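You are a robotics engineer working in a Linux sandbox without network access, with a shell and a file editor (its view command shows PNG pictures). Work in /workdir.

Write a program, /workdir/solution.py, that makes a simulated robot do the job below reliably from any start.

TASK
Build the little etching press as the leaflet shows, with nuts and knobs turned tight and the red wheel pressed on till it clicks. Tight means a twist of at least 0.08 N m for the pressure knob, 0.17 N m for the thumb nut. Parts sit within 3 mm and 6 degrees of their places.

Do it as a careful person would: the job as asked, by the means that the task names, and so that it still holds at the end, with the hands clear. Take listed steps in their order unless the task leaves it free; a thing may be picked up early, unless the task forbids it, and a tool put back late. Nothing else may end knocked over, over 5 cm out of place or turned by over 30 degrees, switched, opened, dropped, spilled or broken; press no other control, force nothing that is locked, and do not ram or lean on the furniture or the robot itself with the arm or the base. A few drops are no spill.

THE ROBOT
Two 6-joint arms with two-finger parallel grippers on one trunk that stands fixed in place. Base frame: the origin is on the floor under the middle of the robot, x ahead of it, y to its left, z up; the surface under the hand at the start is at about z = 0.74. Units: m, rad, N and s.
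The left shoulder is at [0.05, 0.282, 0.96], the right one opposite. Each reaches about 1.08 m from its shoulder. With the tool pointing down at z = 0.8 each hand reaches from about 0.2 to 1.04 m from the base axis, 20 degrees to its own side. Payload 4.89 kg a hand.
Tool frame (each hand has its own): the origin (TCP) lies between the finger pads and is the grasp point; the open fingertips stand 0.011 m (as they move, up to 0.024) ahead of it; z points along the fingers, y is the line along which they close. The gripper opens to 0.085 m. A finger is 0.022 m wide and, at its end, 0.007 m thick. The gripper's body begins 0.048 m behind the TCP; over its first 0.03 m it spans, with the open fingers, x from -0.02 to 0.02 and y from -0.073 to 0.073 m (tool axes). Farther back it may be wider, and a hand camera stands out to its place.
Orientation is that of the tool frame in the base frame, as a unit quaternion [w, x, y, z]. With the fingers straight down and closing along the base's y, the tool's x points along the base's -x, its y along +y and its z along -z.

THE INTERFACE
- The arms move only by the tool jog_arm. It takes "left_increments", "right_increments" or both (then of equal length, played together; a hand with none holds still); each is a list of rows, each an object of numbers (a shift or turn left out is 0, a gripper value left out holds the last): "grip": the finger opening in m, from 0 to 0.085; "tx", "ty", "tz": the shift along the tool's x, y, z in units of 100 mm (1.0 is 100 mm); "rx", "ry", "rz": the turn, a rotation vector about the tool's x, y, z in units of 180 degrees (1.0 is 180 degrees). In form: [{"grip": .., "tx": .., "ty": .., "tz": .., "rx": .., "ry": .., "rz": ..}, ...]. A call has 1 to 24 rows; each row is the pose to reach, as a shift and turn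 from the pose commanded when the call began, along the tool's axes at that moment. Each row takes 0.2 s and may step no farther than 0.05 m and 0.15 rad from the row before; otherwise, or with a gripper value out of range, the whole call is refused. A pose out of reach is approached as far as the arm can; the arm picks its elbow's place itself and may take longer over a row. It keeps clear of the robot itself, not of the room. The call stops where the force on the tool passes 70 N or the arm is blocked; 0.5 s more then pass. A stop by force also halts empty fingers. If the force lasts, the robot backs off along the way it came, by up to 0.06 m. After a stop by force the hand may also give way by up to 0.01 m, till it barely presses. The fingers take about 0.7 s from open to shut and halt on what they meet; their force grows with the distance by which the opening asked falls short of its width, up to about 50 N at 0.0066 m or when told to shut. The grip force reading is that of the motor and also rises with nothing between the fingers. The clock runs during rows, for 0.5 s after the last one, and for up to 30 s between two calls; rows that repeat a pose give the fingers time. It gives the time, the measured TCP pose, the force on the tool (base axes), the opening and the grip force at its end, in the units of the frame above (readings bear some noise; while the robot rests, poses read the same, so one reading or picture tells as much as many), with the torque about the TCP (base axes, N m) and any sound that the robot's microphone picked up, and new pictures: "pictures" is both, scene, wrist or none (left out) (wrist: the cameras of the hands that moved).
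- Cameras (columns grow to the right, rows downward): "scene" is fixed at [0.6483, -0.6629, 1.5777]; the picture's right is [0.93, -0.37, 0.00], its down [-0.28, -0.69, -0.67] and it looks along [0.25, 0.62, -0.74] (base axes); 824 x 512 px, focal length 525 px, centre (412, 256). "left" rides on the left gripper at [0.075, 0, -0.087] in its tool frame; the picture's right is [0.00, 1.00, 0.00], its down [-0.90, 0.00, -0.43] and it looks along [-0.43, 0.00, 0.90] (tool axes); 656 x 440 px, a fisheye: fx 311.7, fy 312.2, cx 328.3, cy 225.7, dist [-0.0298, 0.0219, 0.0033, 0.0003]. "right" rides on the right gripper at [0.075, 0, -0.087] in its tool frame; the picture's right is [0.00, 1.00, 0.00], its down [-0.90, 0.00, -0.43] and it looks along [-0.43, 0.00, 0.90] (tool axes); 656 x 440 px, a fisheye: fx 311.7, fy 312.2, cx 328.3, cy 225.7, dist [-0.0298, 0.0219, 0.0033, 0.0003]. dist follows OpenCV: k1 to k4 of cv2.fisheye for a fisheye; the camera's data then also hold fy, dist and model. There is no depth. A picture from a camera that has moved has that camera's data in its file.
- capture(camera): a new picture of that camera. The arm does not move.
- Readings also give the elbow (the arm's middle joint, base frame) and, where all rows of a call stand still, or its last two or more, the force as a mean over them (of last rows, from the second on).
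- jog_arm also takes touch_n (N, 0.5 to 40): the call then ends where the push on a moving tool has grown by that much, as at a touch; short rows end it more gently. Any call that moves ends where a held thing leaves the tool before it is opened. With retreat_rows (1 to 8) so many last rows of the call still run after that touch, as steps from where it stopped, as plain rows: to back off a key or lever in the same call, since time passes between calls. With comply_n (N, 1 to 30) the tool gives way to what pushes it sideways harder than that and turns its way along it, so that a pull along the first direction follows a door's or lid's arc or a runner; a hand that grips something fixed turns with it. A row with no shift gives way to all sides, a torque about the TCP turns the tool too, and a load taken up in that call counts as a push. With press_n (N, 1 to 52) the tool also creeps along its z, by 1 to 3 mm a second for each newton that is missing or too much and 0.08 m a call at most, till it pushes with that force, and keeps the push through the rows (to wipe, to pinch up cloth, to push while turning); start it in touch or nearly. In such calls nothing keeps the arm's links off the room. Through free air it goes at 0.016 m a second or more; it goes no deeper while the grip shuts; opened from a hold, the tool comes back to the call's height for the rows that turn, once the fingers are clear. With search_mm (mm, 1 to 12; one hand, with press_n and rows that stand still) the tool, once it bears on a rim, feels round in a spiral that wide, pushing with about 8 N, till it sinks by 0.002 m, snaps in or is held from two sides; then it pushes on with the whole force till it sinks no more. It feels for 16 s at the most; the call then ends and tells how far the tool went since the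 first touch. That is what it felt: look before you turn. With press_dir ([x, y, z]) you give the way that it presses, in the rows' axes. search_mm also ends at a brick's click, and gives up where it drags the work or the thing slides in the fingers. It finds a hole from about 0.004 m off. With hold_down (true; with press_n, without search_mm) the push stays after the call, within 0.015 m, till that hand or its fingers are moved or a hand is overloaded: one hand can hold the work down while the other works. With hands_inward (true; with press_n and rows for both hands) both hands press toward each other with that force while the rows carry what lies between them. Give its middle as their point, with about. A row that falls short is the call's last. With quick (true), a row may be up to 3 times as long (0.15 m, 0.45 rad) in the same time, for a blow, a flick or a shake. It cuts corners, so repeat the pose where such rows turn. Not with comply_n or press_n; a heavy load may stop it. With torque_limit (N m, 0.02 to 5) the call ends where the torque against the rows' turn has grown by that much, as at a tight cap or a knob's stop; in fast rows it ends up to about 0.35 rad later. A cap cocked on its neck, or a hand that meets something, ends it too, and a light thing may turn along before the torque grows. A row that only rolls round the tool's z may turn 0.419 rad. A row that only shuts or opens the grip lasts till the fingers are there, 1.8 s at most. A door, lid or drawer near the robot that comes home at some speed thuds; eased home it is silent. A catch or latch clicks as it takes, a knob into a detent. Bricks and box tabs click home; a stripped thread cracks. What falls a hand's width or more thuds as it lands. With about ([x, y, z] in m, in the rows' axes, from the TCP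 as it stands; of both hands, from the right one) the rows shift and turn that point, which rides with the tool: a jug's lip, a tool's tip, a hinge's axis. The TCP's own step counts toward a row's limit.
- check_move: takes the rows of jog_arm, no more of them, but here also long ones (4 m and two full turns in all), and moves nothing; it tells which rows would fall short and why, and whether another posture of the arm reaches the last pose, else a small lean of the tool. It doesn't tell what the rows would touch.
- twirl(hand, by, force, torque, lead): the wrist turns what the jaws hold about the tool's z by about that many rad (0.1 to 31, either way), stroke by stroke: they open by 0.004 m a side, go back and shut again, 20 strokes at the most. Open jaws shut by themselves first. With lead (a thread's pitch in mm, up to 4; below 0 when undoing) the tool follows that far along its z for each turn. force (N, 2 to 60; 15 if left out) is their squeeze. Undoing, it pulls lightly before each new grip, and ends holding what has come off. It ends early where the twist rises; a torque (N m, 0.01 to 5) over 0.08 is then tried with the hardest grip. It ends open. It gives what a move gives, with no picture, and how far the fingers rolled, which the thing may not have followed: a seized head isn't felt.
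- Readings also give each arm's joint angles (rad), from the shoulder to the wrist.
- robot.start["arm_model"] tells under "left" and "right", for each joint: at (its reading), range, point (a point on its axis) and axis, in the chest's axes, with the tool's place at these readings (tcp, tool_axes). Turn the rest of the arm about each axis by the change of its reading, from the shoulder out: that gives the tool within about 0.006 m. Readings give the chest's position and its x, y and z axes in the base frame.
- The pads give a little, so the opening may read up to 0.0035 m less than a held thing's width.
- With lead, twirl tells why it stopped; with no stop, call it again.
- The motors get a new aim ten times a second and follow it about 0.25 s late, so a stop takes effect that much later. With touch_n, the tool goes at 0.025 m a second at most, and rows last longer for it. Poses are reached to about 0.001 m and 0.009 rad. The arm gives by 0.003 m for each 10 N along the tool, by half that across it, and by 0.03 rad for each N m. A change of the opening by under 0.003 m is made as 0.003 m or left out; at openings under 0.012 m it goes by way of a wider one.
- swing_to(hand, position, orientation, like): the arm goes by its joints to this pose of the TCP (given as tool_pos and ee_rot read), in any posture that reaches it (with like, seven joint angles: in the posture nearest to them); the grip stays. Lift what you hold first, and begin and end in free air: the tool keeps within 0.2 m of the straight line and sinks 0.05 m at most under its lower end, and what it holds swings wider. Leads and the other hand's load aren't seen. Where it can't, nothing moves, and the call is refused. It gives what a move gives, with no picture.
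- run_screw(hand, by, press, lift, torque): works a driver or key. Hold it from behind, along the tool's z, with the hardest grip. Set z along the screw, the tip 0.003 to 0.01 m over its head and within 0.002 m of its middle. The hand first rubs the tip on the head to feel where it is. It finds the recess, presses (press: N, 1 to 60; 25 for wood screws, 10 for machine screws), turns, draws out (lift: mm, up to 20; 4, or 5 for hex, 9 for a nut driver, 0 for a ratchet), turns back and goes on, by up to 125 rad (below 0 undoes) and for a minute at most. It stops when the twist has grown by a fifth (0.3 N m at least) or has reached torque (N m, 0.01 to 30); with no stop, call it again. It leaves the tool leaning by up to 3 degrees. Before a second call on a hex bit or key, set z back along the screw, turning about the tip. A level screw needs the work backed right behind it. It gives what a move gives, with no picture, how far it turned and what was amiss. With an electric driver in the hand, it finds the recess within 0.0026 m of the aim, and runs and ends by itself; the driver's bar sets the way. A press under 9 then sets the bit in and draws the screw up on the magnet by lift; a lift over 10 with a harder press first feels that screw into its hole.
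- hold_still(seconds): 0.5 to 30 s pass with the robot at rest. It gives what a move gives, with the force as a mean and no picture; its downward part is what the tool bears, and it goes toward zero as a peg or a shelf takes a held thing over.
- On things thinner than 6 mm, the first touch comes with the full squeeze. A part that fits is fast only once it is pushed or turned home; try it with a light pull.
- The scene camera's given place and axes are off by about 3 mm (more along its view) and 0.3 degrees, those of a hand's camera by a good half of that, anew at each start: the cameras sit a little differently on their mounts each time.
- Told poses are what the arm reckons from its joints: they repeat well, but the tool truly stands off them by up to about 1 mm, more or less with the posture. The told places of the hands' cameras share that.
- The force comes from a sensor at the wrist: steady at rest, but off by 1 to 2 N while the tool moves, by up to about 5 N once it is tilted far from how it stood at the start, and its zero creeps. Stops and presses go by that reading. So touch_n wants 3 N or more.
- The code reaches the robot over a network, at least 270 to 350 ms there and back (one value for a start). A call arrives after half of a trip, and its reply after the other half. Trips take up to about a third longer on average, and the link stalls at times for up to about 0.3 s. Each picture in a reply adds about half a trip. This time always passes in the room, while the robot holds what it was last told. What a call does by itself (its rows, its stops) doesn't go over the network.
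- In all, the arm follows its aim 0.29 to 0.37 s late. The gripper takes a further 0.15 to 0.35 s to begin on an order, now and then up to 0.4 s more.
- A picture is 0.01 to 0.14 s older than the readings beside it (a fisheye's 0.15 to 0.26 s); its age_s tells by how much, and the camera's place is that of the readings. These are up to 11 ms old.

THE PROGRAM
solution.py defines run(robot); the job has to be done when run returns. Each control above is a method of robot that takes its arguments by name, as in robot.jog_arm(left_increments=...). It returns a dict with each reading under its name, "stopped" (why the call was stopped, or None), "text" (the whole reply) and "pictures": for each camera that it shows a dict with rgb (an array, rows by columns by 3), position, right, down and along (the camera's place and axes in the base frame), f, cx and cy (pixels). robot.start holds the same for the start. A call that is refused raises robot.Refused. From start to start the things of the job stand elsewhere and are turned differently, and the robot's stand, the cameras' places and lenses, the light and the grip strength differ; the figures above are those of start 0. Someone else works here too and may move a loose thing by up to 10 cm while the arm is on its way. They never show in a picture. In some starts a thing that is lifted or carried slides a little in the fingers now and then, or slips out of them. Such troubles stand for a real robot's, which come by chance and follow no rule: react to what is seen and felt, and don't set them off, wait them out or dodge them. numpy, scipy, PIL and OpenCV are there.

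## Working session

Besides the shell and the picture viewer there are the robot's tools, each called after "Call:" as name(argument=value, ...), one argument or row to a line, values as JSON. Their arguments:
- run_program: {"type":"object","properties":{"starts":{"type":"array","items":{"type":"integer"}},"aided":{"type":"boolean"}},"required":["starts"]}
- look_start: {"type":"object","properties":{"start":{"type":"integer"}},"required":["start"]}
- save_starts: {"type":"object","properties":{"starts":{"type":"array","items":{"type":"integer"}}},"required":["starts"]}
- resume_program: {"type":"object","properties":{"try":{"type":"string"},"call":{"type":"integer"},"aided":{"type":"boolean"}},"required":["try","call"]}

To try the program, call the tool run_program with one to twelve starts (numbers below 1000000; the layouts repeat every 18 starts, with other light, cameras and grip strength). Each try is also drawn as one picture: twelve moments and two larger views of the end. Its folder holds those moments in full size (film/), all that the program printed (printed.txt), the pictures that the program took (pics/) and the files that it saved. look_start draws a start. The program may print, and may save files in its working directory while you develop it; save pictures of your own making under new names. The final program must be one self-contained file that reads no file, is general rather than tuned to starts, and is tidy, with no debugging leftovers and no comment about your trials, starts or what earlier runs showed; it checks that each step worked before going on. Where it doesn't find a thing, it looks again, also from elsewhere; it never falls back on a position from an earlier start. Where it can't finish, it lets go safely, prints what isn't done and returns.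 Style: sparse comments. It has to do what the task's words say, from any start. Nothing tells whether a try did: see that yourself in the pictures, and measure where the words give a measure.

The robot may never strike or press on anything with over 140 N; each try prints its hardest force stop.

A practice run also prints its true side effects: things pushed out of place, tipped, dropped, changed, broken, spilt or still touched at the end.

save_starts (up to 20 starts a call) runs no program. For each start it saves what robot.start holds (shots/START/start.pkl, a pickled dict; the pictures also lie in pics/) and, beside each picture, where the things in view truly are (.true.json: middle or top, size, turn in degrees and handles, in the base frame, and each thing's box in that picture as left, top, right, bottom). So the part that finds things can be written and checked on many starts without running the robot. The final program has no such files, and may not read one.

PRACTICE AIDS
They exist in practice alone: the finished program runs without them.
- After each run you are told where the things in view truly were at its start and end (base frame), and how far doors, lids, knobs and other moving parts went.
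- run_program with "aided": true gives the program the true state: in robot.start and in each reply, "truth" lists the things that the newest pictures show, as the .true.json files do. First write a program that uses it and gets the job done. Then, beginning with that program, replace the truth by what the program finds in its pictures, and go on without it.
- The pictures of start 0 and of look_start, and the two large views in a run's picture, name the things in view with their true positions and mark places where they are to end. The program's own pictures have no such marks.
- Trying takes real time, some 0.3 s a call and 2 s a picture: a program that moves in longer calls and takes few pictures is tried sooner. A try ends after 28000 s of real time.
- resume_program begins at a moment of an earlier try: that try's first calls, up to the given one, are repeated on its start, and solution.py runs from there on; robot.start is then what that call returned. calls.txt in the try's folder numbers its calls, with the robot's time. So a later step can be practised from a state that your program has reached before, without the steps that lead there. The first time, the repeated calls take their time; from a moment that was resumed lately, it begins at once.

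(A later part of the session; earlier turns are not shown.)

```bash
cd /workdir; cat src/a_geom.py src/b_view.py
```

```text
"""Builds the little etching press with two arms, guided by the hand cameras."""
import collections
import functools
import itertools

import cv2
import numpy as np
from scipy.spatial.transform import Rotation

MM = 0.001
X, Y, Z = np.eye(3)


# ---------------------------------------------------------------- geometry

def unit(v):
    v = np.asarray(v, float)
    return v / (np.linalg.norm(v, axis=-1, keepdims=True) + 1e-12)


def dot(a, b):
    return (a * b).sum(-1)


def spin(vector):
    return cv2.Rodrigues(np.asarray(vector, float))[0]


def turn(axis, degrees):
    return spin(unit(axis) * np.radians(degrees))


def rotvec(R):
    return Rotation.from_matrix(R).as_rotvec()


def pose(p=(0, 0, 0), R=np.eye(3)):
    T = np.eye(4)
    T[:3, :3], T[:3, 3] = R, p
    return T


def inverse(T):
    return pose(-T[:3, :3].T @ T[:3, 3], T[:3, :3].T)


def apply(T, points):
    return np.asarray(points) @ T[:3, :3].T + T[:3, 3]


def shifted(T, by):
    return pose(T[:3, 3] + by, T[:3, :3])


def turned(T, R, about=None):
    about = T[:3, 3] if about is None else about
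    return pose(about + R @ (T[:3, 3] - about), R @ T[:3, :3])


def angle(a, b):
    return np.degrees(np.arccos(np.clip(unit(a) @ unit(b), -1, 1)))


def align(a, b):
    """The smallest rotation that takes direction a to b."""
    axis = np.cross(a, b)
    return turn(axis if np.linalg.norm(axis) > 1e-9 else np.cross(a, [0.6, 0.48, 0.64]), angle(a, b))


def gap(A, B):
    return np.linalg.norm(A[:3, 3] - B[:3, 3]), np.linalg.norm(rotvec(A[:3, :3].T @ B[:3, :3]))


def between(A, B, share):
    R = A[:3, :3] @ spin(rotvec(A[:3, :3].T @ B[:3, :3]) * share)
    return pose(A[:3, 3] + (B[:3, 3] - A[:3, 3]) * share, R)


def span(limits):
    return (-limits, limits) if np.isscalar(limits) else limits


def box(x, y, z, look):
    """A box between limits in mm; one number stands for plus and minus."""
    ends = np.array([span(x), span(y), span(z)], float) * MM
    return False, np.eye(3), ends.mean(1), (ends[:, 1] - ends[:, 0]) / 2, look


def rod(axis, limits, radius, look, at=(0, 0, 0)):
    """A cylinder along an axis, in mm."""
    low, high = span(limits)
    centre = (np.array(at, float) + axis * (low + high) / 2) * MM
    return True, align(Z, axis), centre, np.array([radius, radius, (high - low) / 2]) * MM, look


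class Shape:
    """A set of boxes and cylinders."""

    def __init__(self, solids):
        self.solids = list(solids)
        self.round, self.R, self.c, self.half, self.look = (np.array(a) for a in zip(*self.solids))

    def at(self, T):
        return Shape(zip(self.round, T[:3, :3] @ self.R, apply(T, self.c), self.half, self.look))

    def __add__(self, other):
        return Shape(self.solids + other.solids)

    def near(self, point, reach):
        keep = np.linalg.norm(self.c - point, axis=1) - np.linalg.norm(self.half, axis=1) < reach
        keep[0] = True
        return Shape(itertools.compress(self.solids, keep))

    def distance(self, points):
        """Signed distance of each point to the nearest solid."""
        q = (points[None] - self.c[:, None]) @ self.R
        d = np.abs(q) - self.half[:, None]
        d[self.round, :, 0] = np.hypot(q[self.round, :, 0], q[self.round, :, 1]) - self.half[self.round, :1]
        d[self.round, :, 1] = -1
        return (np.linalg.norm(np.maximum(d, 0), axis=2) + np.minimum(d.max(2), 0)).min(0)

    def cast(self, eye, rays):
        """Distance, solid and surface normal where each ray first hits."""
        o, d, h = (eye - self.c)[:, None] @ self.R, rays[None] @ self.R + 1e-12, self.half[:, None]
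        middle, spread = -o / d, h / np.abs(d)
        r = self.round
        a = d[r, :, 0] ** 2 + d[r, :, 1] ** 2
        b = (o[r, :, 0] * d[r, :, 0] + o[r, :, 1] * d[r, :, 1]) / a
        square = b * b - (o[r, :, 0] ** 2 + o[r, :, 1] ** 2 - h[r, :, 0] ** 2) / a
        middle[r, :, :2] = -b[..., None]
        spread[r, :, :2] = (np.sign(square) * np.sqrt(np.abs(square)))[..., None]
        enter = middle - spread
        t = enter.max(2)
        t[(t > (middle + spread).min(2)) | (t < 0)] = 9.0
        solid, ray = t.argmin(0), np.arange(len(rays))
        t, face, local = t[solid, ray], enter[solid, ray].argmax(1), d[solid, ray]
        normal = -np.eye(3)[face] * np.sign(local)
        wall = r[solid] & (face < 2)
        normal[wall] = unit((o[solid, 0] + local * t[:, None])[wall] * [1, 1, 0])
        return t, solid, (self.R[solid] @ normal[..., None])[..., 0]

    def edges(self, eye, step):
        """Points and tangents along all edges and outlines, hidden ones included."""
        points, tangents = [], []
        for is_round, R, c, h, _ in self.solids:
            h, lines = h + 0.02 * MM, []
            if is_round:
                a = np.linspace(0, 2 * np.pi, max(12, int(2 * np.pi * h[0] / step)), endpoint=False)
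                ring = np.stack([np.cos(a), np.sin(a), 0 * a], 1)
                e = (eye - c) @ R
                for end in (-1, 1) if h[2] > 0.5 * MM else (np.sign(e[2]),):
                    points.append((ring * h[0] + Z * h[2] * end) @ R.T + c)
                    tangents.append(ring[:, [1, 0, 2]] * [-1, 1, 0] @ R.T)
                if np.hypot(*e[:2]) > h[0]:
                    for a in np.arctan2(e[1], e[0]) + np.arccos(h[0] / np.hypot(*e[:2])) * np.array([-1, 1]):
                        lines.append((np.array([np.cos(a), np.sin(a), 0]) * h[0], 2))
            else:
                lines = [(np.roll([0, a, b], k) * h, k) for k in range(3) for a in (-1, 1) for b in (-1, 1)]
            for start, k in lines:
                count = int(2 * h[k] / step + 0.3)
                if count:
                    along = ((np.arange(count) + 0.5) / count * 2 - 1) * h[k]
                    points.append(R @ start + c + along[:, None] * R[:, k])
                    tangents.append(np.tile(R[:, k], (count, 1)))
        return np.vstack(points), np.vstack(tangents)

    def showing(self, eye, points, tangents):
        """Which of these edge points the shape itself lets the eye see as edges."""
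        depth = np.linalg.norm(points - eye, axis=1)
        aside = unit(np.cross(points - eye, tangents)) * 0.25 * MM
        (t0, _, _), (t1, s1, n1), (t2, s2, n2) = (self.cast(eye, unit(points + aside * k - eye)) for k in (0, 1, -1))
        keep = (t0 > depth - 0.4 * MM) & (np.minimum(t1, t2) < 8) & (np.abs(dot(unit(points - eye), tangents)) < 0.97)
        return keep & ((np.abs(t1 - t2) > 4 * MM) | (dot(n1, n2) < 0.7) | (self.look[s1] != self.look[s2]))

    def outline(self, view, others, step):
        """The edges that show in a picture, as points and tangents."""
        eye = view.eye
        points, tangents = self.edges(eye, step)
        keep = view.inside(view.project(points))
        if keep.any():
            keep[keep] = self.showing(eye, points[keep], tangents[keep])
        depth = np.linalg.norm(points - eye, axis=1)
        aside = unit(np.cross(points - eye, tangents)) * 1.25 * MM
        for cover, wide in ((others, 0), (view.hand, 1), (view.hand, -1)):
            if cover and keep.any():
                keep[keep] = cover.cast(eye, unit(points + aside * wide - eye)[keep])[0] > depth[keep] - 1.5 * MM
        return points[keep], tangents[keep]

    def skin(self, step):
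        """Points all over the surface."""
        points = []
        for is_round, R, c, h, _ in self.solids:
            axes = [np.linspace(-1, 1, int(np.ceil(2 * s / step)) + 1) for s in h]
            p = np.stack(np.meshgrid(*axes), -1).reshape(-1, 3)
            p = p[np.abs(p).max(1) > 0.999]
            if is_round:
                p[:, :2] = unit(p[:, :2]) * np.abs(p[:, :2]).max(1, keepdims=True)
            points.append(p * h @ R.T + c)
        return np.vstack(points)


class Wire:
    """Straight edges that are always in sight."""

    def __init__(self, ends):
        self.ends = np.asarray(ends, float)

    def at(self, T):
        return Wire(apply(T, self.ends))

    def outline(self, view, others, step):
        lines = [np.linspace(a, b, int(np.linalg.norm(b - a) / step) + 2) for a, b in self.ends]
        return np.vstack(lines), np.vstack([np.tile(unit(p[-1] - p[0]), (len(p), 1)) for p in lines])


# ---------------------------------------------------------------- cameras

class View:
    """A picture with its camera's pose and lens."""

    def __init__(self, picture):
        u, _, vt = np.linalg.svd(np.array([picture["right"], picture["down"], picture["along"]], float).T)
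        self.T = pose(picture["position"], u @ vt)
        self.focal = np.array([picture["f"], picture.get("fy", picture["f"])], float)
        self.centre = np.array([picture["cx"], picture["cy"]], float)
        self.lens = np.array(picture["dist"], float) if picture.get("model") == "fisheye" else None
        self.rgb = picture["rgb"]
        self.soft = cv2.GaussianBlur(self.rgb.astype(np.uint16) * 256, (0, 0), 0.7)
        self.hand = None

    def moved(self, T):
        other = object.__new__(View)
        other.__dict__.update(self.__dict__)
        other.T = T @ self.T
        other.hand = self.hand and self.hand.at(T)
        return other

    @property
    def eye(self):
        return self.T[:3, 3]

    def bend(self, theta):
        t, k = theta * theta, self.lens
        return 1 + t * (k[0] + t * (k[1] + t * (k[2] + t * k[3])))

    def project(self, points):
        q = (points - self.eye) @ self.T[:3, :3]
        if self.lens is None:
            return q[..., :2] / np.maximum(q[..., 2:], 1e-6) * self.focal + self.centre
        r = np.hypot(q[..., :1], q[..., 1:2]) + 1e-12
        theta = np.arctan2(r, q[..., 2:])
        return q[..., :2] / r * theta * self.bend(theta) * self.focal + self.centre

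    def inside(self, uv, margin=4):
        rows, columns = self.rgb.shape[:2]
        ok = (uv > margin).all(-1) & (uv < [columns - 1 - margin, rows - 1 - margin]).all(-1)
        return ok if self.lens is None else ok & (np.linalg.norm((uv - self.centre) / self.focal, axis=-1) < 1.0)

    def colours(self, uv):
        flat = uv.reshape(-1, 2).astype(np.float32)
        padded = np.resize(flat, (len(flat) // 512 + 1, 512, 2))
        found = cv2.remap(self.soft, padded, None, cv2.INTER_LINEAR, borderMode=cv2.BORDER_REPLICATE)
        return found.reshape(-1, 3)[:len(flat)].reshape(uv.shape[:-1] + (3,)) / np.float32(256)

    def rays(self, uv):
        q = (uv - self.centre) / self.focal
        theta = r = np.linalg.norm(q, axis=-1, keepdims=True) + 1e-12
        for _ in range(6):
            theta = np.arctan(r) if self.lens is None else r / self.bend(theta)
        return np.concatenate([q / r * np.sin(theta), np.cos(theta)], -1) @ self.T[:3, :3].T

    def open_sight(self):
        """Which pixels show something other than the hand, at a quarter of the picture's size."""
        rows, columns = self.rgb.shape[:2]
        uv = np.stack(np.meshgrid(np.arange(1.5, columns, 4), np.arange(1.5, rows, 4)), -1)
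        clear = self.inside(uv)
        if self.hand:
            clear[clear] = self.hand.cast(self.eye, self.rays(uv[clear]))[0] > 8
        return cv2.erode(clear.astype(np.uint8), np.ones((3, 3), np.uint8)) > 0

    def shows(self, uv):
        cell = np.clip(uv / 4, 0, np.array(self.open_sight.shape[::-1]) - 1).astype(int)
        return self.inside(uv) & self.open_sight[cell[..., 1], cell[..., 0]]

    def across(self, points, tangents, reach):
        """Edge strength every half pixel across each edge, and the pixels that a shift of its point makes."""
        uv = self.project(points)
        along = unit(self.project(points + tangents * 1e-5) - uv)
        normal = along[:, ::-1] * [1, -1]
        line = uv[:, None] + normal[:, None] * np.arange(-reach - 1, reach + 1.1, 0.5)[:, None]
        left, mid, right = (self.colours(line + along[:, None] * k) for k in (-1.5, 0, 1.5))
        mean = (left + mid + right) / 3
        change = np.linalg.norm(mean[:, 3:-1] - mean[:, 1:-3], axis=2)
        sideways = np.linalg.norm(right - left, axis=2)[:, 2:-2] / 3
        slope = np.stack([((self.project(points + axis * 1e-5) - uv) * normal).sum(1) for axis in np.eye(3)], 1)
        return change, sideways, slope / 1e-5


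def edge_peaks(change, sideways, count=3):
    """Place in pixels and weight of the clearest edges on each profile."""
    before, mid, after = change[:, :-2], change[:, 1:-1], change[:, 2:]
    clear = np.maximum(mid - 1.5 * sideways[:, 1:-1] - 1, 0) * ((mid > before) & (mid >= after))
    place = np.arange(mid.shape[1]) - (mid.shape[1] - 1) / 2
    place = (place + (before - after) / (2 * np.minimum(before + after - 2 * mid, -1e-6))) / 2
    best = np.argsort(-clear, axis=1)[:, :count]
    clear = np.take_along_axis(clear, best, 1)
    return np.clip(np.take_along_axis(place, best, 1), -99, 99), clear / (clear + 6)


def twist(shift=(), about=(), mm=1.0, degrees=1.0):
    """Rows of the ways a thing may be off: along and about the given axes, each by its usual amount."""
    rows = [np.r_[a * MM * mm, 0, 0, 0] for a in shift] + [np.r_[0, 0, 0, a * np.radians(degrees)] for a in about]
    return np.array(rows)


def nudge(T, motion):
    return pose(T[:3, 3] + motion[:3], spin(motion[3:]) @ T[:3, :3])


def measure(views, shape, T, others, reach, step):
    """For all edge points: profiles, and pixels per unit of motion of the shape."""
    placed, found = shape.at(T), []
    for view in views:
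        points, tangents = placed.outline(view, others, step)
        if len(points):
            change, sideways, slope = view.across(points, tangents, reach)
            found.append((change, sideways, np.hstack([slope, np.cross(points - T[:3, 3], slope)])))
    return [np.vstack(a) for a in zip(*found)]


def fit(views, shape, T, freedom, others=None, reaches=(8, 3), step=2.5 * MM):
    """Moves the shape within its freedom till its edges lie on the pictures'. Gives the pose and their support."""
    total, support = np.zeros(len(freedom)), 0.0
    draws = np.random.default_rng(0).normal(size=(1500, len(freedom)))
    for reach in reaches:
        found = measure(views, shape, T, others, reach, step)
        if not found or len(found[0]) < 12:
            return T, 0.0
        change, sideways, J = found[0], found[1], found[2] @ freedom.T
        place, weight = edge_peaks(change, sideways)
        x = np.zeros(len(freedom))
        if reach > 4:
            grid = np.arange(-reach - 1, reach + 1.1, 0.5)
            field = (weight[..., None] * np.exp(-(grid - place[..., None]) ** 2 / 3)).max(1)
            scale = np.minimum(1, 0.4 * reach / (np.sqrt((J ** 2).mean(0)) + 1e-9))
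            for shrink in (1, 0.35):
                tries = np.vstack([x, x + draws * scale * shrink])
                cells = (np.rint((some @ J.T + reach + 1) * 2).astype(int) for some in np.array_split(tries, 10))
                score = np.hstack([field[np.arange(len(J)), np.clip(c, 0, len(grid) - 1)].sum(1) for c in cells])
                x = tries[(score - ((tries + total) ** 2).sum(1)).argmax()]
        for sigma in (1.6, 1.3, 1.0, 0.8, 0.7, 0.7, 0.6, 0.6):
            share = weight * np.exp(-(place - (J @ x)[:, None]) ** 2 / (2 * sigma ** 2))
            trust = share / (share.sum(1, keepdims=True) + 0.15) * weight / 2
            x = np.linalg.solve((J.T * trust.sum(1)) @ J + np.eye(len(x)), J.T @ (trust * place).sum(1) - total)
        support = float((weight * np.exp(-(place - (J @ x)[:, None]) ** 2 / 2)).max(1).mean())
        total += x
        T = nudge(T, x @ freedom)
    return T, support
```

```bash
cd /workdir; cat src/c_parts.py src/d_arm.py
```

```text
# ---------------------------------------------------------------- the hand

HALF_OUTLINE = np.array([
    [(-11, 42.7, -21), (-11, 42.7, 6)], [(-7, 42.6, 10.8), (7, 42.6, 10.8)], [(10, 44.3, 8.9), (10, 48.3, 9)],
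    [(11, 49, 7), (11, 49.1, 2)], [(11, 44.5, -26.5), (11, 49, -26.6)], [(11, 8.2, -49.1), (11, 14.7, -49.1)],
    [(11, 1.3, -50.8), (11, 6.4, -49.5)], [(19.5, 29.4, -49.5), (19.5, 20.9, -59.4)]]) * MM
OPEN_HAND = Wire(np.vstack([HALF_OUTLINE, HALF_OUTLINE * [1, -1, 1]]))


def mount_error(views):
    """Where the open fingers seem to stand, in views that are given in the tool's frame."""
    freedom = twist((X, Y, Z), (X, Y, Z), 1.5, 0.17)
    starts = [pose(np.array(p) * MM) for p in itertools.product((-2, 2), repeat=3)]
    found = [fit(views[:2], OPEN_HAND, T, freedom, reaches=(12, 6, 3), step=1.5 * MM) for T in starts]
    best = max(found, key=lambda f: f[1])[0]
    return fit(views, OPEN_HAND, pose(best[:3, 3]), freedom, reaches=(3, 3, 2), step=0.5 * MM)


def tip_of(width):
    """How far the fingertips stand ahead of the TCP at this opening."""
    return (np.sqrt(57.5 ** 2 - (width / MM / 2 - 5.7) ** 2) - 33) * MM


def link(a, b, half_x, thickness):
    a, b = np.r_[0, a] * MM, np.r_[0, b] * MM
    half = np.array([half_x * MM, thickness / 2 * MM, np.linalg.norm(b - a) / 2])
    return False, align(Z, unit(b - a)), (a + b) / 2, half, "hand"


@functools.lru_cache(maxsize=None)
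def hand_model(width_mm):
    """The hand at this opening, with points on the fingertips and on the rest."""
    h, t = width_mm / 2, tip_of(width_mm * MM) / MM
    tips, rest = [], [box(20, 42, (-90, -48), "hand"), rod(Z, (-245, -92), 39, "hand"),
                      box((-55, -30), 20, (-120, -80), "hand"), box((64, 100), 16, (-113, -80), "hand"),
                      box((36, 72), 9, (-122, -97), "hand")]
    for s in (-1, 1):
        elbow = (s * (63 + h * 0.12), -62 - h * 0.5)
        tips += [box(11, sorted((s * h, s * (h + 7.5))), (t - 37.5, t), "hand"),
                 box(11, sorted((s * h, s * (h + 13))), (t - 38, t - 6), "hand")]
        rest += [link((s * (h + 4), t - 45), (s * (h + 31), t - 47), 13.5, 14),
                 link((s * (h + 27), t - 45), elbow, 13.5, 12), link(elbow, (s * 35, -80), 10, 16),
                 link((s * (h + 9), t - 50), (s * 13, -77), 19.5, 12)]
    return Shape(tips + rest), Shape(tips).skin(5.5 * MM), Shape(rest).skin(16 * MM)


def hand_at(width):
    return hand_model(int(round(width / MM)))


# ---------------------------------------------------------------- the kit
# All in the axes of the finished press: x along the rollers, away from the wheel; y along the bed; z up.

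PAIRS = list(itertools.product((-1, 1), repeat=2))
STUD_TOP = 146 * MM
RACK_TOP, BOARD_TOP, TABLE_TOP = -4.3 * MM, -12 * MM, -21 * MM

BASE = Shape([box(57, 100, (-10, 0), "blue")]
             + [box(29.3, sorted((k * 78, k * 92)), (0, 50), "blue") for k in (-1, 1)]
             + [box(sorted((j * 29.3, j * 35.7)), sorted((k * 78, k * 92)), (0, 55.5), "blue") for j, k in PAIRS]
             + [rod(Z, (0, 146), 2.8, "steel", (j * 45, k * 40, 0)) for j, k in PAIRS])
HOLDER = Shape([box((-170, -140), (-370, -270), (-12, 8), "rack")]
               + [rod(Z, (7.5, 8.1), 4.8, "dark", (-155, y, 0)) for y in (-350, -290)])
BOARD = Shape([box((-205, 145), 400, (-21, -12), "wood")])
RACKS = Shape([box((45, 95), (y - 18, y + 18), (-12, -7), "rack") for y in (-171, -241)]
              + [box((105 + k * 10.7 - 3, 105 + k * 10.7 + 3), (y - 40, y + 40), (-12, -2), "rack")
                 for y in (200, 335) for k in (-1, 1)]
              + [box((81 + k * 11 - 3, 81 + k * 11 + 3), (-355, -307), (-12, 0), "rack") for k in (-1, 1)])
RESTS = Shape(box((x - 20, x + 20), (270 + k * y - 6, 270 + k * y + 6), (-12, -4), "rack")
              for x, y in ((-152, 50), (-67, 50), (22, 70)) for k in (-1, 1))
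TABLE = Shape([box((-265, 500), 900, (-50, -21), "table")])
KEEP_OUT = Shape([(False, turn(Y, 25), np.array([0.262, -0.25, 0.105]), np.array([0.05, 0.3, 0.2]), "air"),
                  box(250, (450, 900), (-19, 60), "air")])
FURNITURE = TABLE + BOARD + HOLDER + RACKS + RESTS


def patch(x, y, z):
    """Points, in mm, where the finger pads may bear."""
    axes = [np.linspace(*span(s), int(np.ptp(span(s)) / 1.5) + 1) for s in (x, y, z)]
    return np.stack(np.meshgrid(*axes), -1).reshape(-1, 3)


class Hold:
    """A way to close the fingers on a part: along which axis, how wide, and around which points."""

    def __init__(self, axis, width, anchors, bearing, depths, asides=(0,), cost=0.0):
        self.axis, self.width, self.cost = axis, width * MM, cost
        self.anchors, self.bearing = np.array(anchors, float) * MM, bearing * MM
        self.offsets = [(d * MM, u * MM) for d in depths for u in asides]


class Kind:
    """A kind of part: its shape, the ways to hold it, the sides that may lie up, and its symmetry."""

    def __init__(self, name, solids, middle, holds, ups=(Z,), axis=None, flips=True, racked=False):
        self.name, self.shape, self.holds, self.ups, self.racked = name, Shape(solids), holds, ups, racked
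        self.middle = np.array(middle, float) * MM
        self.skin = self.shape.skin(4 * MM)
        self.size = np.ptp(self.skin, axis=0).max()
        self.core = Shape((r, R, c, h - 2 * MM, look) for r, R, c, h, look in solids if h.min() > 2 * MM).skin(6 * MM)
        spins = [turn(axis, a) for a in range(0, 360, 15)] if axis is not None else [np.eye(3)]
        self.alike = np.array([pose(R=F @ S) for F in ([np.eye(3), turn(Z, 180)] if flips else [np.eye(3)])
                               for S in spins])


def slab(name, length, width, height, look, places):
    hold = Hold(X, width, [(0, k * y, height) for y in places for k in (-1, 1)], patch(0, length / 2, (0, height)),
                (1, 2.2, 3.6) if height < 6 else (5, 7, 10))
    return Kind(name, [box(width / 2, length / 2, (0, height), look)], (0, 0, height / 2), [hold], racked=True)


ROLLER = [rod(X, 33, 16, "steel"), rod(X, 37, 9, "steel"), rod(X, 54, 6.5, "steel")]
ROLLER_HOLD = Hold(Y, 32, [(x, 0, 0) for x in (-18, -12, -6, 0, 6, 12, 18)], patch(33, 0, 1.5), (5, 8))
FRAME_LEGS = np.vstack([patch(0, (-52, -8), (60, 119)), patch(0, (8, 52), (60, 119))])
CORNERS = (-6, 0, 6)

FRAME = Kind("side frame",
             [box(7, 7.4, (0, 26), "blue")] + [box(7, sorted((k * 7.4, k * 52)), (0, 119), "blue") for k in (-1, 1)]
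             + [rod(Z, (118.5, 119.1), 3.3, "dark", (0, k * 40, 0)) for k in (-1, 1)],
             (0, 0, 57), [Hold(X, 14, [(0, y, 119) for y in (-22, -10, 0, 10, 22)], FRAME_LEGS, (22, 30))], (Z, X))
DRIVE_ROLLER = Kind("drive roller", ROLLER + [rod(X, (-72, -54), 4.8, "brass")], (0, 0, 0), [ROLLER_HOLD],
                    axis=X, flips=False)
TOP_ROLLER = Kind("top roller", ROLLER, (0, 0, 0), [ROLLER_HOLD], axis=X)
BED = slab("press bed", 210, 56, 8, "brown", (62, 63.5, 65, 105))
GREY_FELT = slab("grey felt", 160, 52, 5, "grey", (70, 73, 76))
CREAM_FELT = slab("cream felt", 160, 52, 5, "cream", (70, 73, 76))
BLOCK = Kind("bearing block",
             [box(7.8, 6.8, (0, 22), "brass"), rod(Z, (21.5, 22.1), 4, "slate")]
             + [box(sorted((k * 7.8, k * 10.5)), 13, (4, 22), "brass") for k in (-1, 1)], (0, 0, 12),
             [Hold(X, 21, [(0, 0, 13)], patch(0, 13, (4, 22)), (-3, -1, 1, 4, 7), CORNERS),
              Hold(Y, 26, [(0, 0, 13)], np.vstack([patch((k * 9, k * 9), 0, (4, 22)) for k in (-1, 1)]),
                   (-1, 1, 4, 7), (-4, 0, 4), 1.0)], (Z, X, Y, -Z))
BAR = Kind("bridge bar",
           [box(9, 52, (0, 12), "steel"), rod(Z, (11.5, 12.05), 8, "brass"), rod(Z, (11.5, 12.1), 4, "dark")]
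           + [rod(Z, (11.5, 12.1), 3.7, "dark", (0, k * 40, 0)) for k in (-1, 1)], (0, 0, 6),
           [Hold(X, 18, [(0, y, 6) for y in (-54, -40, -20, 0, 20, 40, 54)], patch(0, 52, (0, 12)), (-1, 1.5, 4), CORNERS)],
           (Z, X, -Z))
NUT = Kind("thumb nut",
           [rod(Z, (4, 13), 12.4, "brass"), rod(Z, (0, 4), 7, "brass"), rod(Z, (12.5, 13.1), 2.9, "dark"),
            rod(Z, (-0.1, 0.5), 2.9, "dark")], (0, 0, 8),
           [Hold(X, 24.4, [(0, 0, 8.5)], patch(0, 1.5, (4, 13)), (2, 3.5, 5, 6.7, 9), CORNERS)], (Z, X, -Z), Z, False)
KNOB = Kind("pressure knob",
            [rod(Z, (32, 46), 13.3, "black"), rod(Z, (18, 32), 6, "steel"), rod(Z, (0, 18), 3.7, "steel")], (0, 0, 30),
            [Hold(X, 26.6, [(0, 0, 39)], patch(0, 1.5, (32, 46)), (2, 4, 6, 9), CORNERS)],
            (Z, X + 0.29 * Z, -Z), Z, False)
WHEEL = Kind("red wheel", [rod(X, 7, 26.9, "red"), rod(X, (-8.5, 0), 9, "brass")], (0, 0, 0),
             [Hold(Y, 54, [(0, 0, 0)], patch(7, 0, 1.5), (5, 8, 11), CORNERS)], (Z, -X, X), X, False)


# ---------------------------------------------------------------- the arms

class Trouble(Exception):
    """A step did not work out."""


class Mistaken(Trouble):
    """A part was found to lie otherwise than planned for."""


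UPPER_ARM, FOREARM, SIDEWAYS, WRIST, HAND_LENGTH = 0.425, 0.392, 0.134, 0.1, 0.242
JOINTS = [0, 1, 3, 4, 5, 6]
WIDE_OPEN = 0.085


class Arm:
    def __init__(self, robot, name):
        self.robot, self.name, self.side = robot, name, 1 if name == "right" else -1
        model = robot.start["arm_model"][name]
        self.root = np.array(model["point"][0]) + robot.start["chest position"]
        self.limits = np.array(model["range"])[JOINTS] + [0.1, -0.1]
        self.limits[2, 0], self.limits[4] = 0.3, (0.5, np.pi - 0.5)
        self.clicked = False
        self.read(robot.start)
        self.mount = inverse(self.T) @ View(robot.start["pictures"][name]).T
        self.aim, self.opening, self.part = self.T, WIDE_OPEN, None

    def read(self, reply):
        self.reply = reply
        self.clicked |= any(sound in str(reply.get("heard")) for sound in ("snap", "click"))
        value = lambda key: np.array(reply[f"{self.name}_{key}"], float)
        self.T = pose(value("tool_pos"), Rotation.from_quat(np.roll(value("ee_rot"), -1)).as_matrix())
        self.force, self.torque = value("wrist_force"), value("wrist_torque")
        self.width, self.q = float(value("width")), value("joint angles")[JOINTS]
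        return reply

    def joints_for(self, T):
        """Joint angles with the elbow up for one or many poses; NaN where out of reach."""
        x, z = T[..., :3, 0], T[..., :3, 2]
        w = T[..., :3, 3] - HAND_LENGTH * z - self.root
        with np.errstate(invalid="ignore"):
            heading = np.arctan2(w[..., 1], w[..., 0]) - self.side * np.arcsin(SIDEWAYS / np.hypot(w[..., 0], w[..., 1]))
            u = np.stack([np.cos(heading), np.sin(heading), 0 * heading], -1)
            v = np.cross(Z, u)
            n = unit(np.cross(z, v))
            out, up = dot(w - WRIST * n, u), (w - WRIST * n)[..., 2]
            elbow = np.arccos((out ** 2 + up ** 2 - UPPER_ARM ** 2 - FOREARM ** 2) / (2 * UPPER_ARM * FOREARM))
            lift = np.arctan2(out, up) - np.arctan2(FOREARM * np.sin(elbow), UPPER_ARM + FOREARM * np.cos(elbow))
            q = np.stack([self.side * heading, lift, elbow, lift + elbow + np.arctan2(n[..., 2], dot(n, u)),
                          np.arccos(self.side * dot(z, v)),
                          self.side * np.arctan2(dot(np.cross(x, n), z), -dot(x, n))], -1)
            q[~((q > self.limits[:, 0]) & (q < self.limits[:, 1])).all(-1)] = np.nan
        return q

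    def links_at(self, q):
        """The tool's pose at these joint angles, and points along the forearm and wrist."""
        u = turn(Z, np.degrees(self.side * q[0])) @ X
        v, fore, dip = np.cross(Z, u), q[1] + q[2], q[1] + q[2] - q[3]
        elbow = self.root + UPPER_ARM * (np.sin(q[1]) * u + np.cos(q[1]) * Z)
        end = elbow + FOREARM * (np.sin(fore) * u + np.cos(fore) * Z)
        n = np.cos(dip) * u - np.sin(dip) * Z
        z = self.side * v * np.cos(q[4]) + np.cross(v, n) * np.sin(q[4])
        x = spin(z * self.side * q[5]) @ -n
        bend = end + self.side * SIDEWAYS * v
        T = pose(bend + WRIST * n + HAND_LENGTH * z, np.array([x, np.cross(z, x), z]).T)
        return T, np.array([(elbow + end) / 2, end, (end + bend) / 2, bend])

    def reaches(self, T):
        return not np.isnan(self.joints_for(T)[0])

    def drawn_in(self, T):
        """The nearest pose toward the shoulder that the arm reaches."""
        inward = unit((self.root - T[:3, 3]) * [1, 1, 0])
        return next((P for P in (shifted(T, inward * d) for d in np.arange(0, 0.2, 0.005)) if self.reaches(P)), None)

    def row(self, T):
        step = inverse(self.aim) @ T
        values = np.r_[step[:3, 3] * 10, rotvec(step[:3, :3]) / np.pi]
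        return dict(zip(("tx", "ty", "tz", "rx", "ry", "rz"), map(float, values)))

    def follow(self, path, opening=None, look=False, closing=None, **options):
        """Plays poses as rows. Gives the reason if the robot stopped early."""
        while path:
            now, path = path[:24], path[24:]
            rows = [self.row(T) for T in now]
            if opening is not None:
                self.opening = rows[0]["grip"] = float(np.clip(opening, 0, WIDE_OPEN))
            if closing is not None and not path:
                self.opening = rows[-1]["grip"] = float(closing)
            if look and not path:
                options["pictures"] = "wrist"
            try:
                self.read(self.robot.jog_arm(**{f"{self.name}_increments": rows}, **options))
            except self.robot.Refused as refusal:
                raise Trouble(f"a move was refused: {refusal}") from refusal
            far, wide = gap(now[-1], self.T)
            if self.reply["stopped"] or "press_n" in options or far > 6 * MM or wide > 0.04:
                self.aim = self.T
            else:
                self.aim = now[-1] if options.keys() - {"pictures"} else between(now[-1], self.T, 0.25)
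            if self.reply["stopped"]:
                return self.reply["stopped"]
        return None

    def line(self, T, step=0.04, start=None):
        start = self.aim if start is None else start
        far, wide = gap(start, T)
        count = int(max(far / step, wide / 0.13)) + 1
        return [between(start, T, (k + 1) / count) for k in range(count)]

    def move(self, T, step=0.04, **options):
        return self.follow(self.line(T, step), **options)

    def grip(self, opening, **options):
        return self.follow([self.aim], opening, **options)

    def press(self, way, force, rows=2, **options):
        """Creeps along a direction till the hand pushes with this force."""
        direction = [float(v) for v in unit(way) @ self.aim[:3, :3]]
        return self.follow([self.aim] * rows, press_n=force, press_dir=direction, **options)

    def view(self):
        """The newest picture of this hand's camera, taken now if the last reply has none."""
        picture = self.reply.get("pictures", {}).get(self.name)
        view = View(picture or self.robot.capture(camera=self.name)["pictures"][self.name])
        view.camera, view.tool, view.T = self.name, self.T, self.T @ self.mount
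        view.hand = hand_at(self.width)[0].at(self.T)
        return view

    def calibrate(self, views):
        """Corrects the camera's mount by where the open fingers show in these views, and the views with it."""
        error, support = mount_error([view.moved(inverse(view.tool)) for view in views])
        if support > 0.5:
            self.mount = inverse(error) @ self.mount
        for view in views:
            view.T = view.tool @ self.mount
        return views
```

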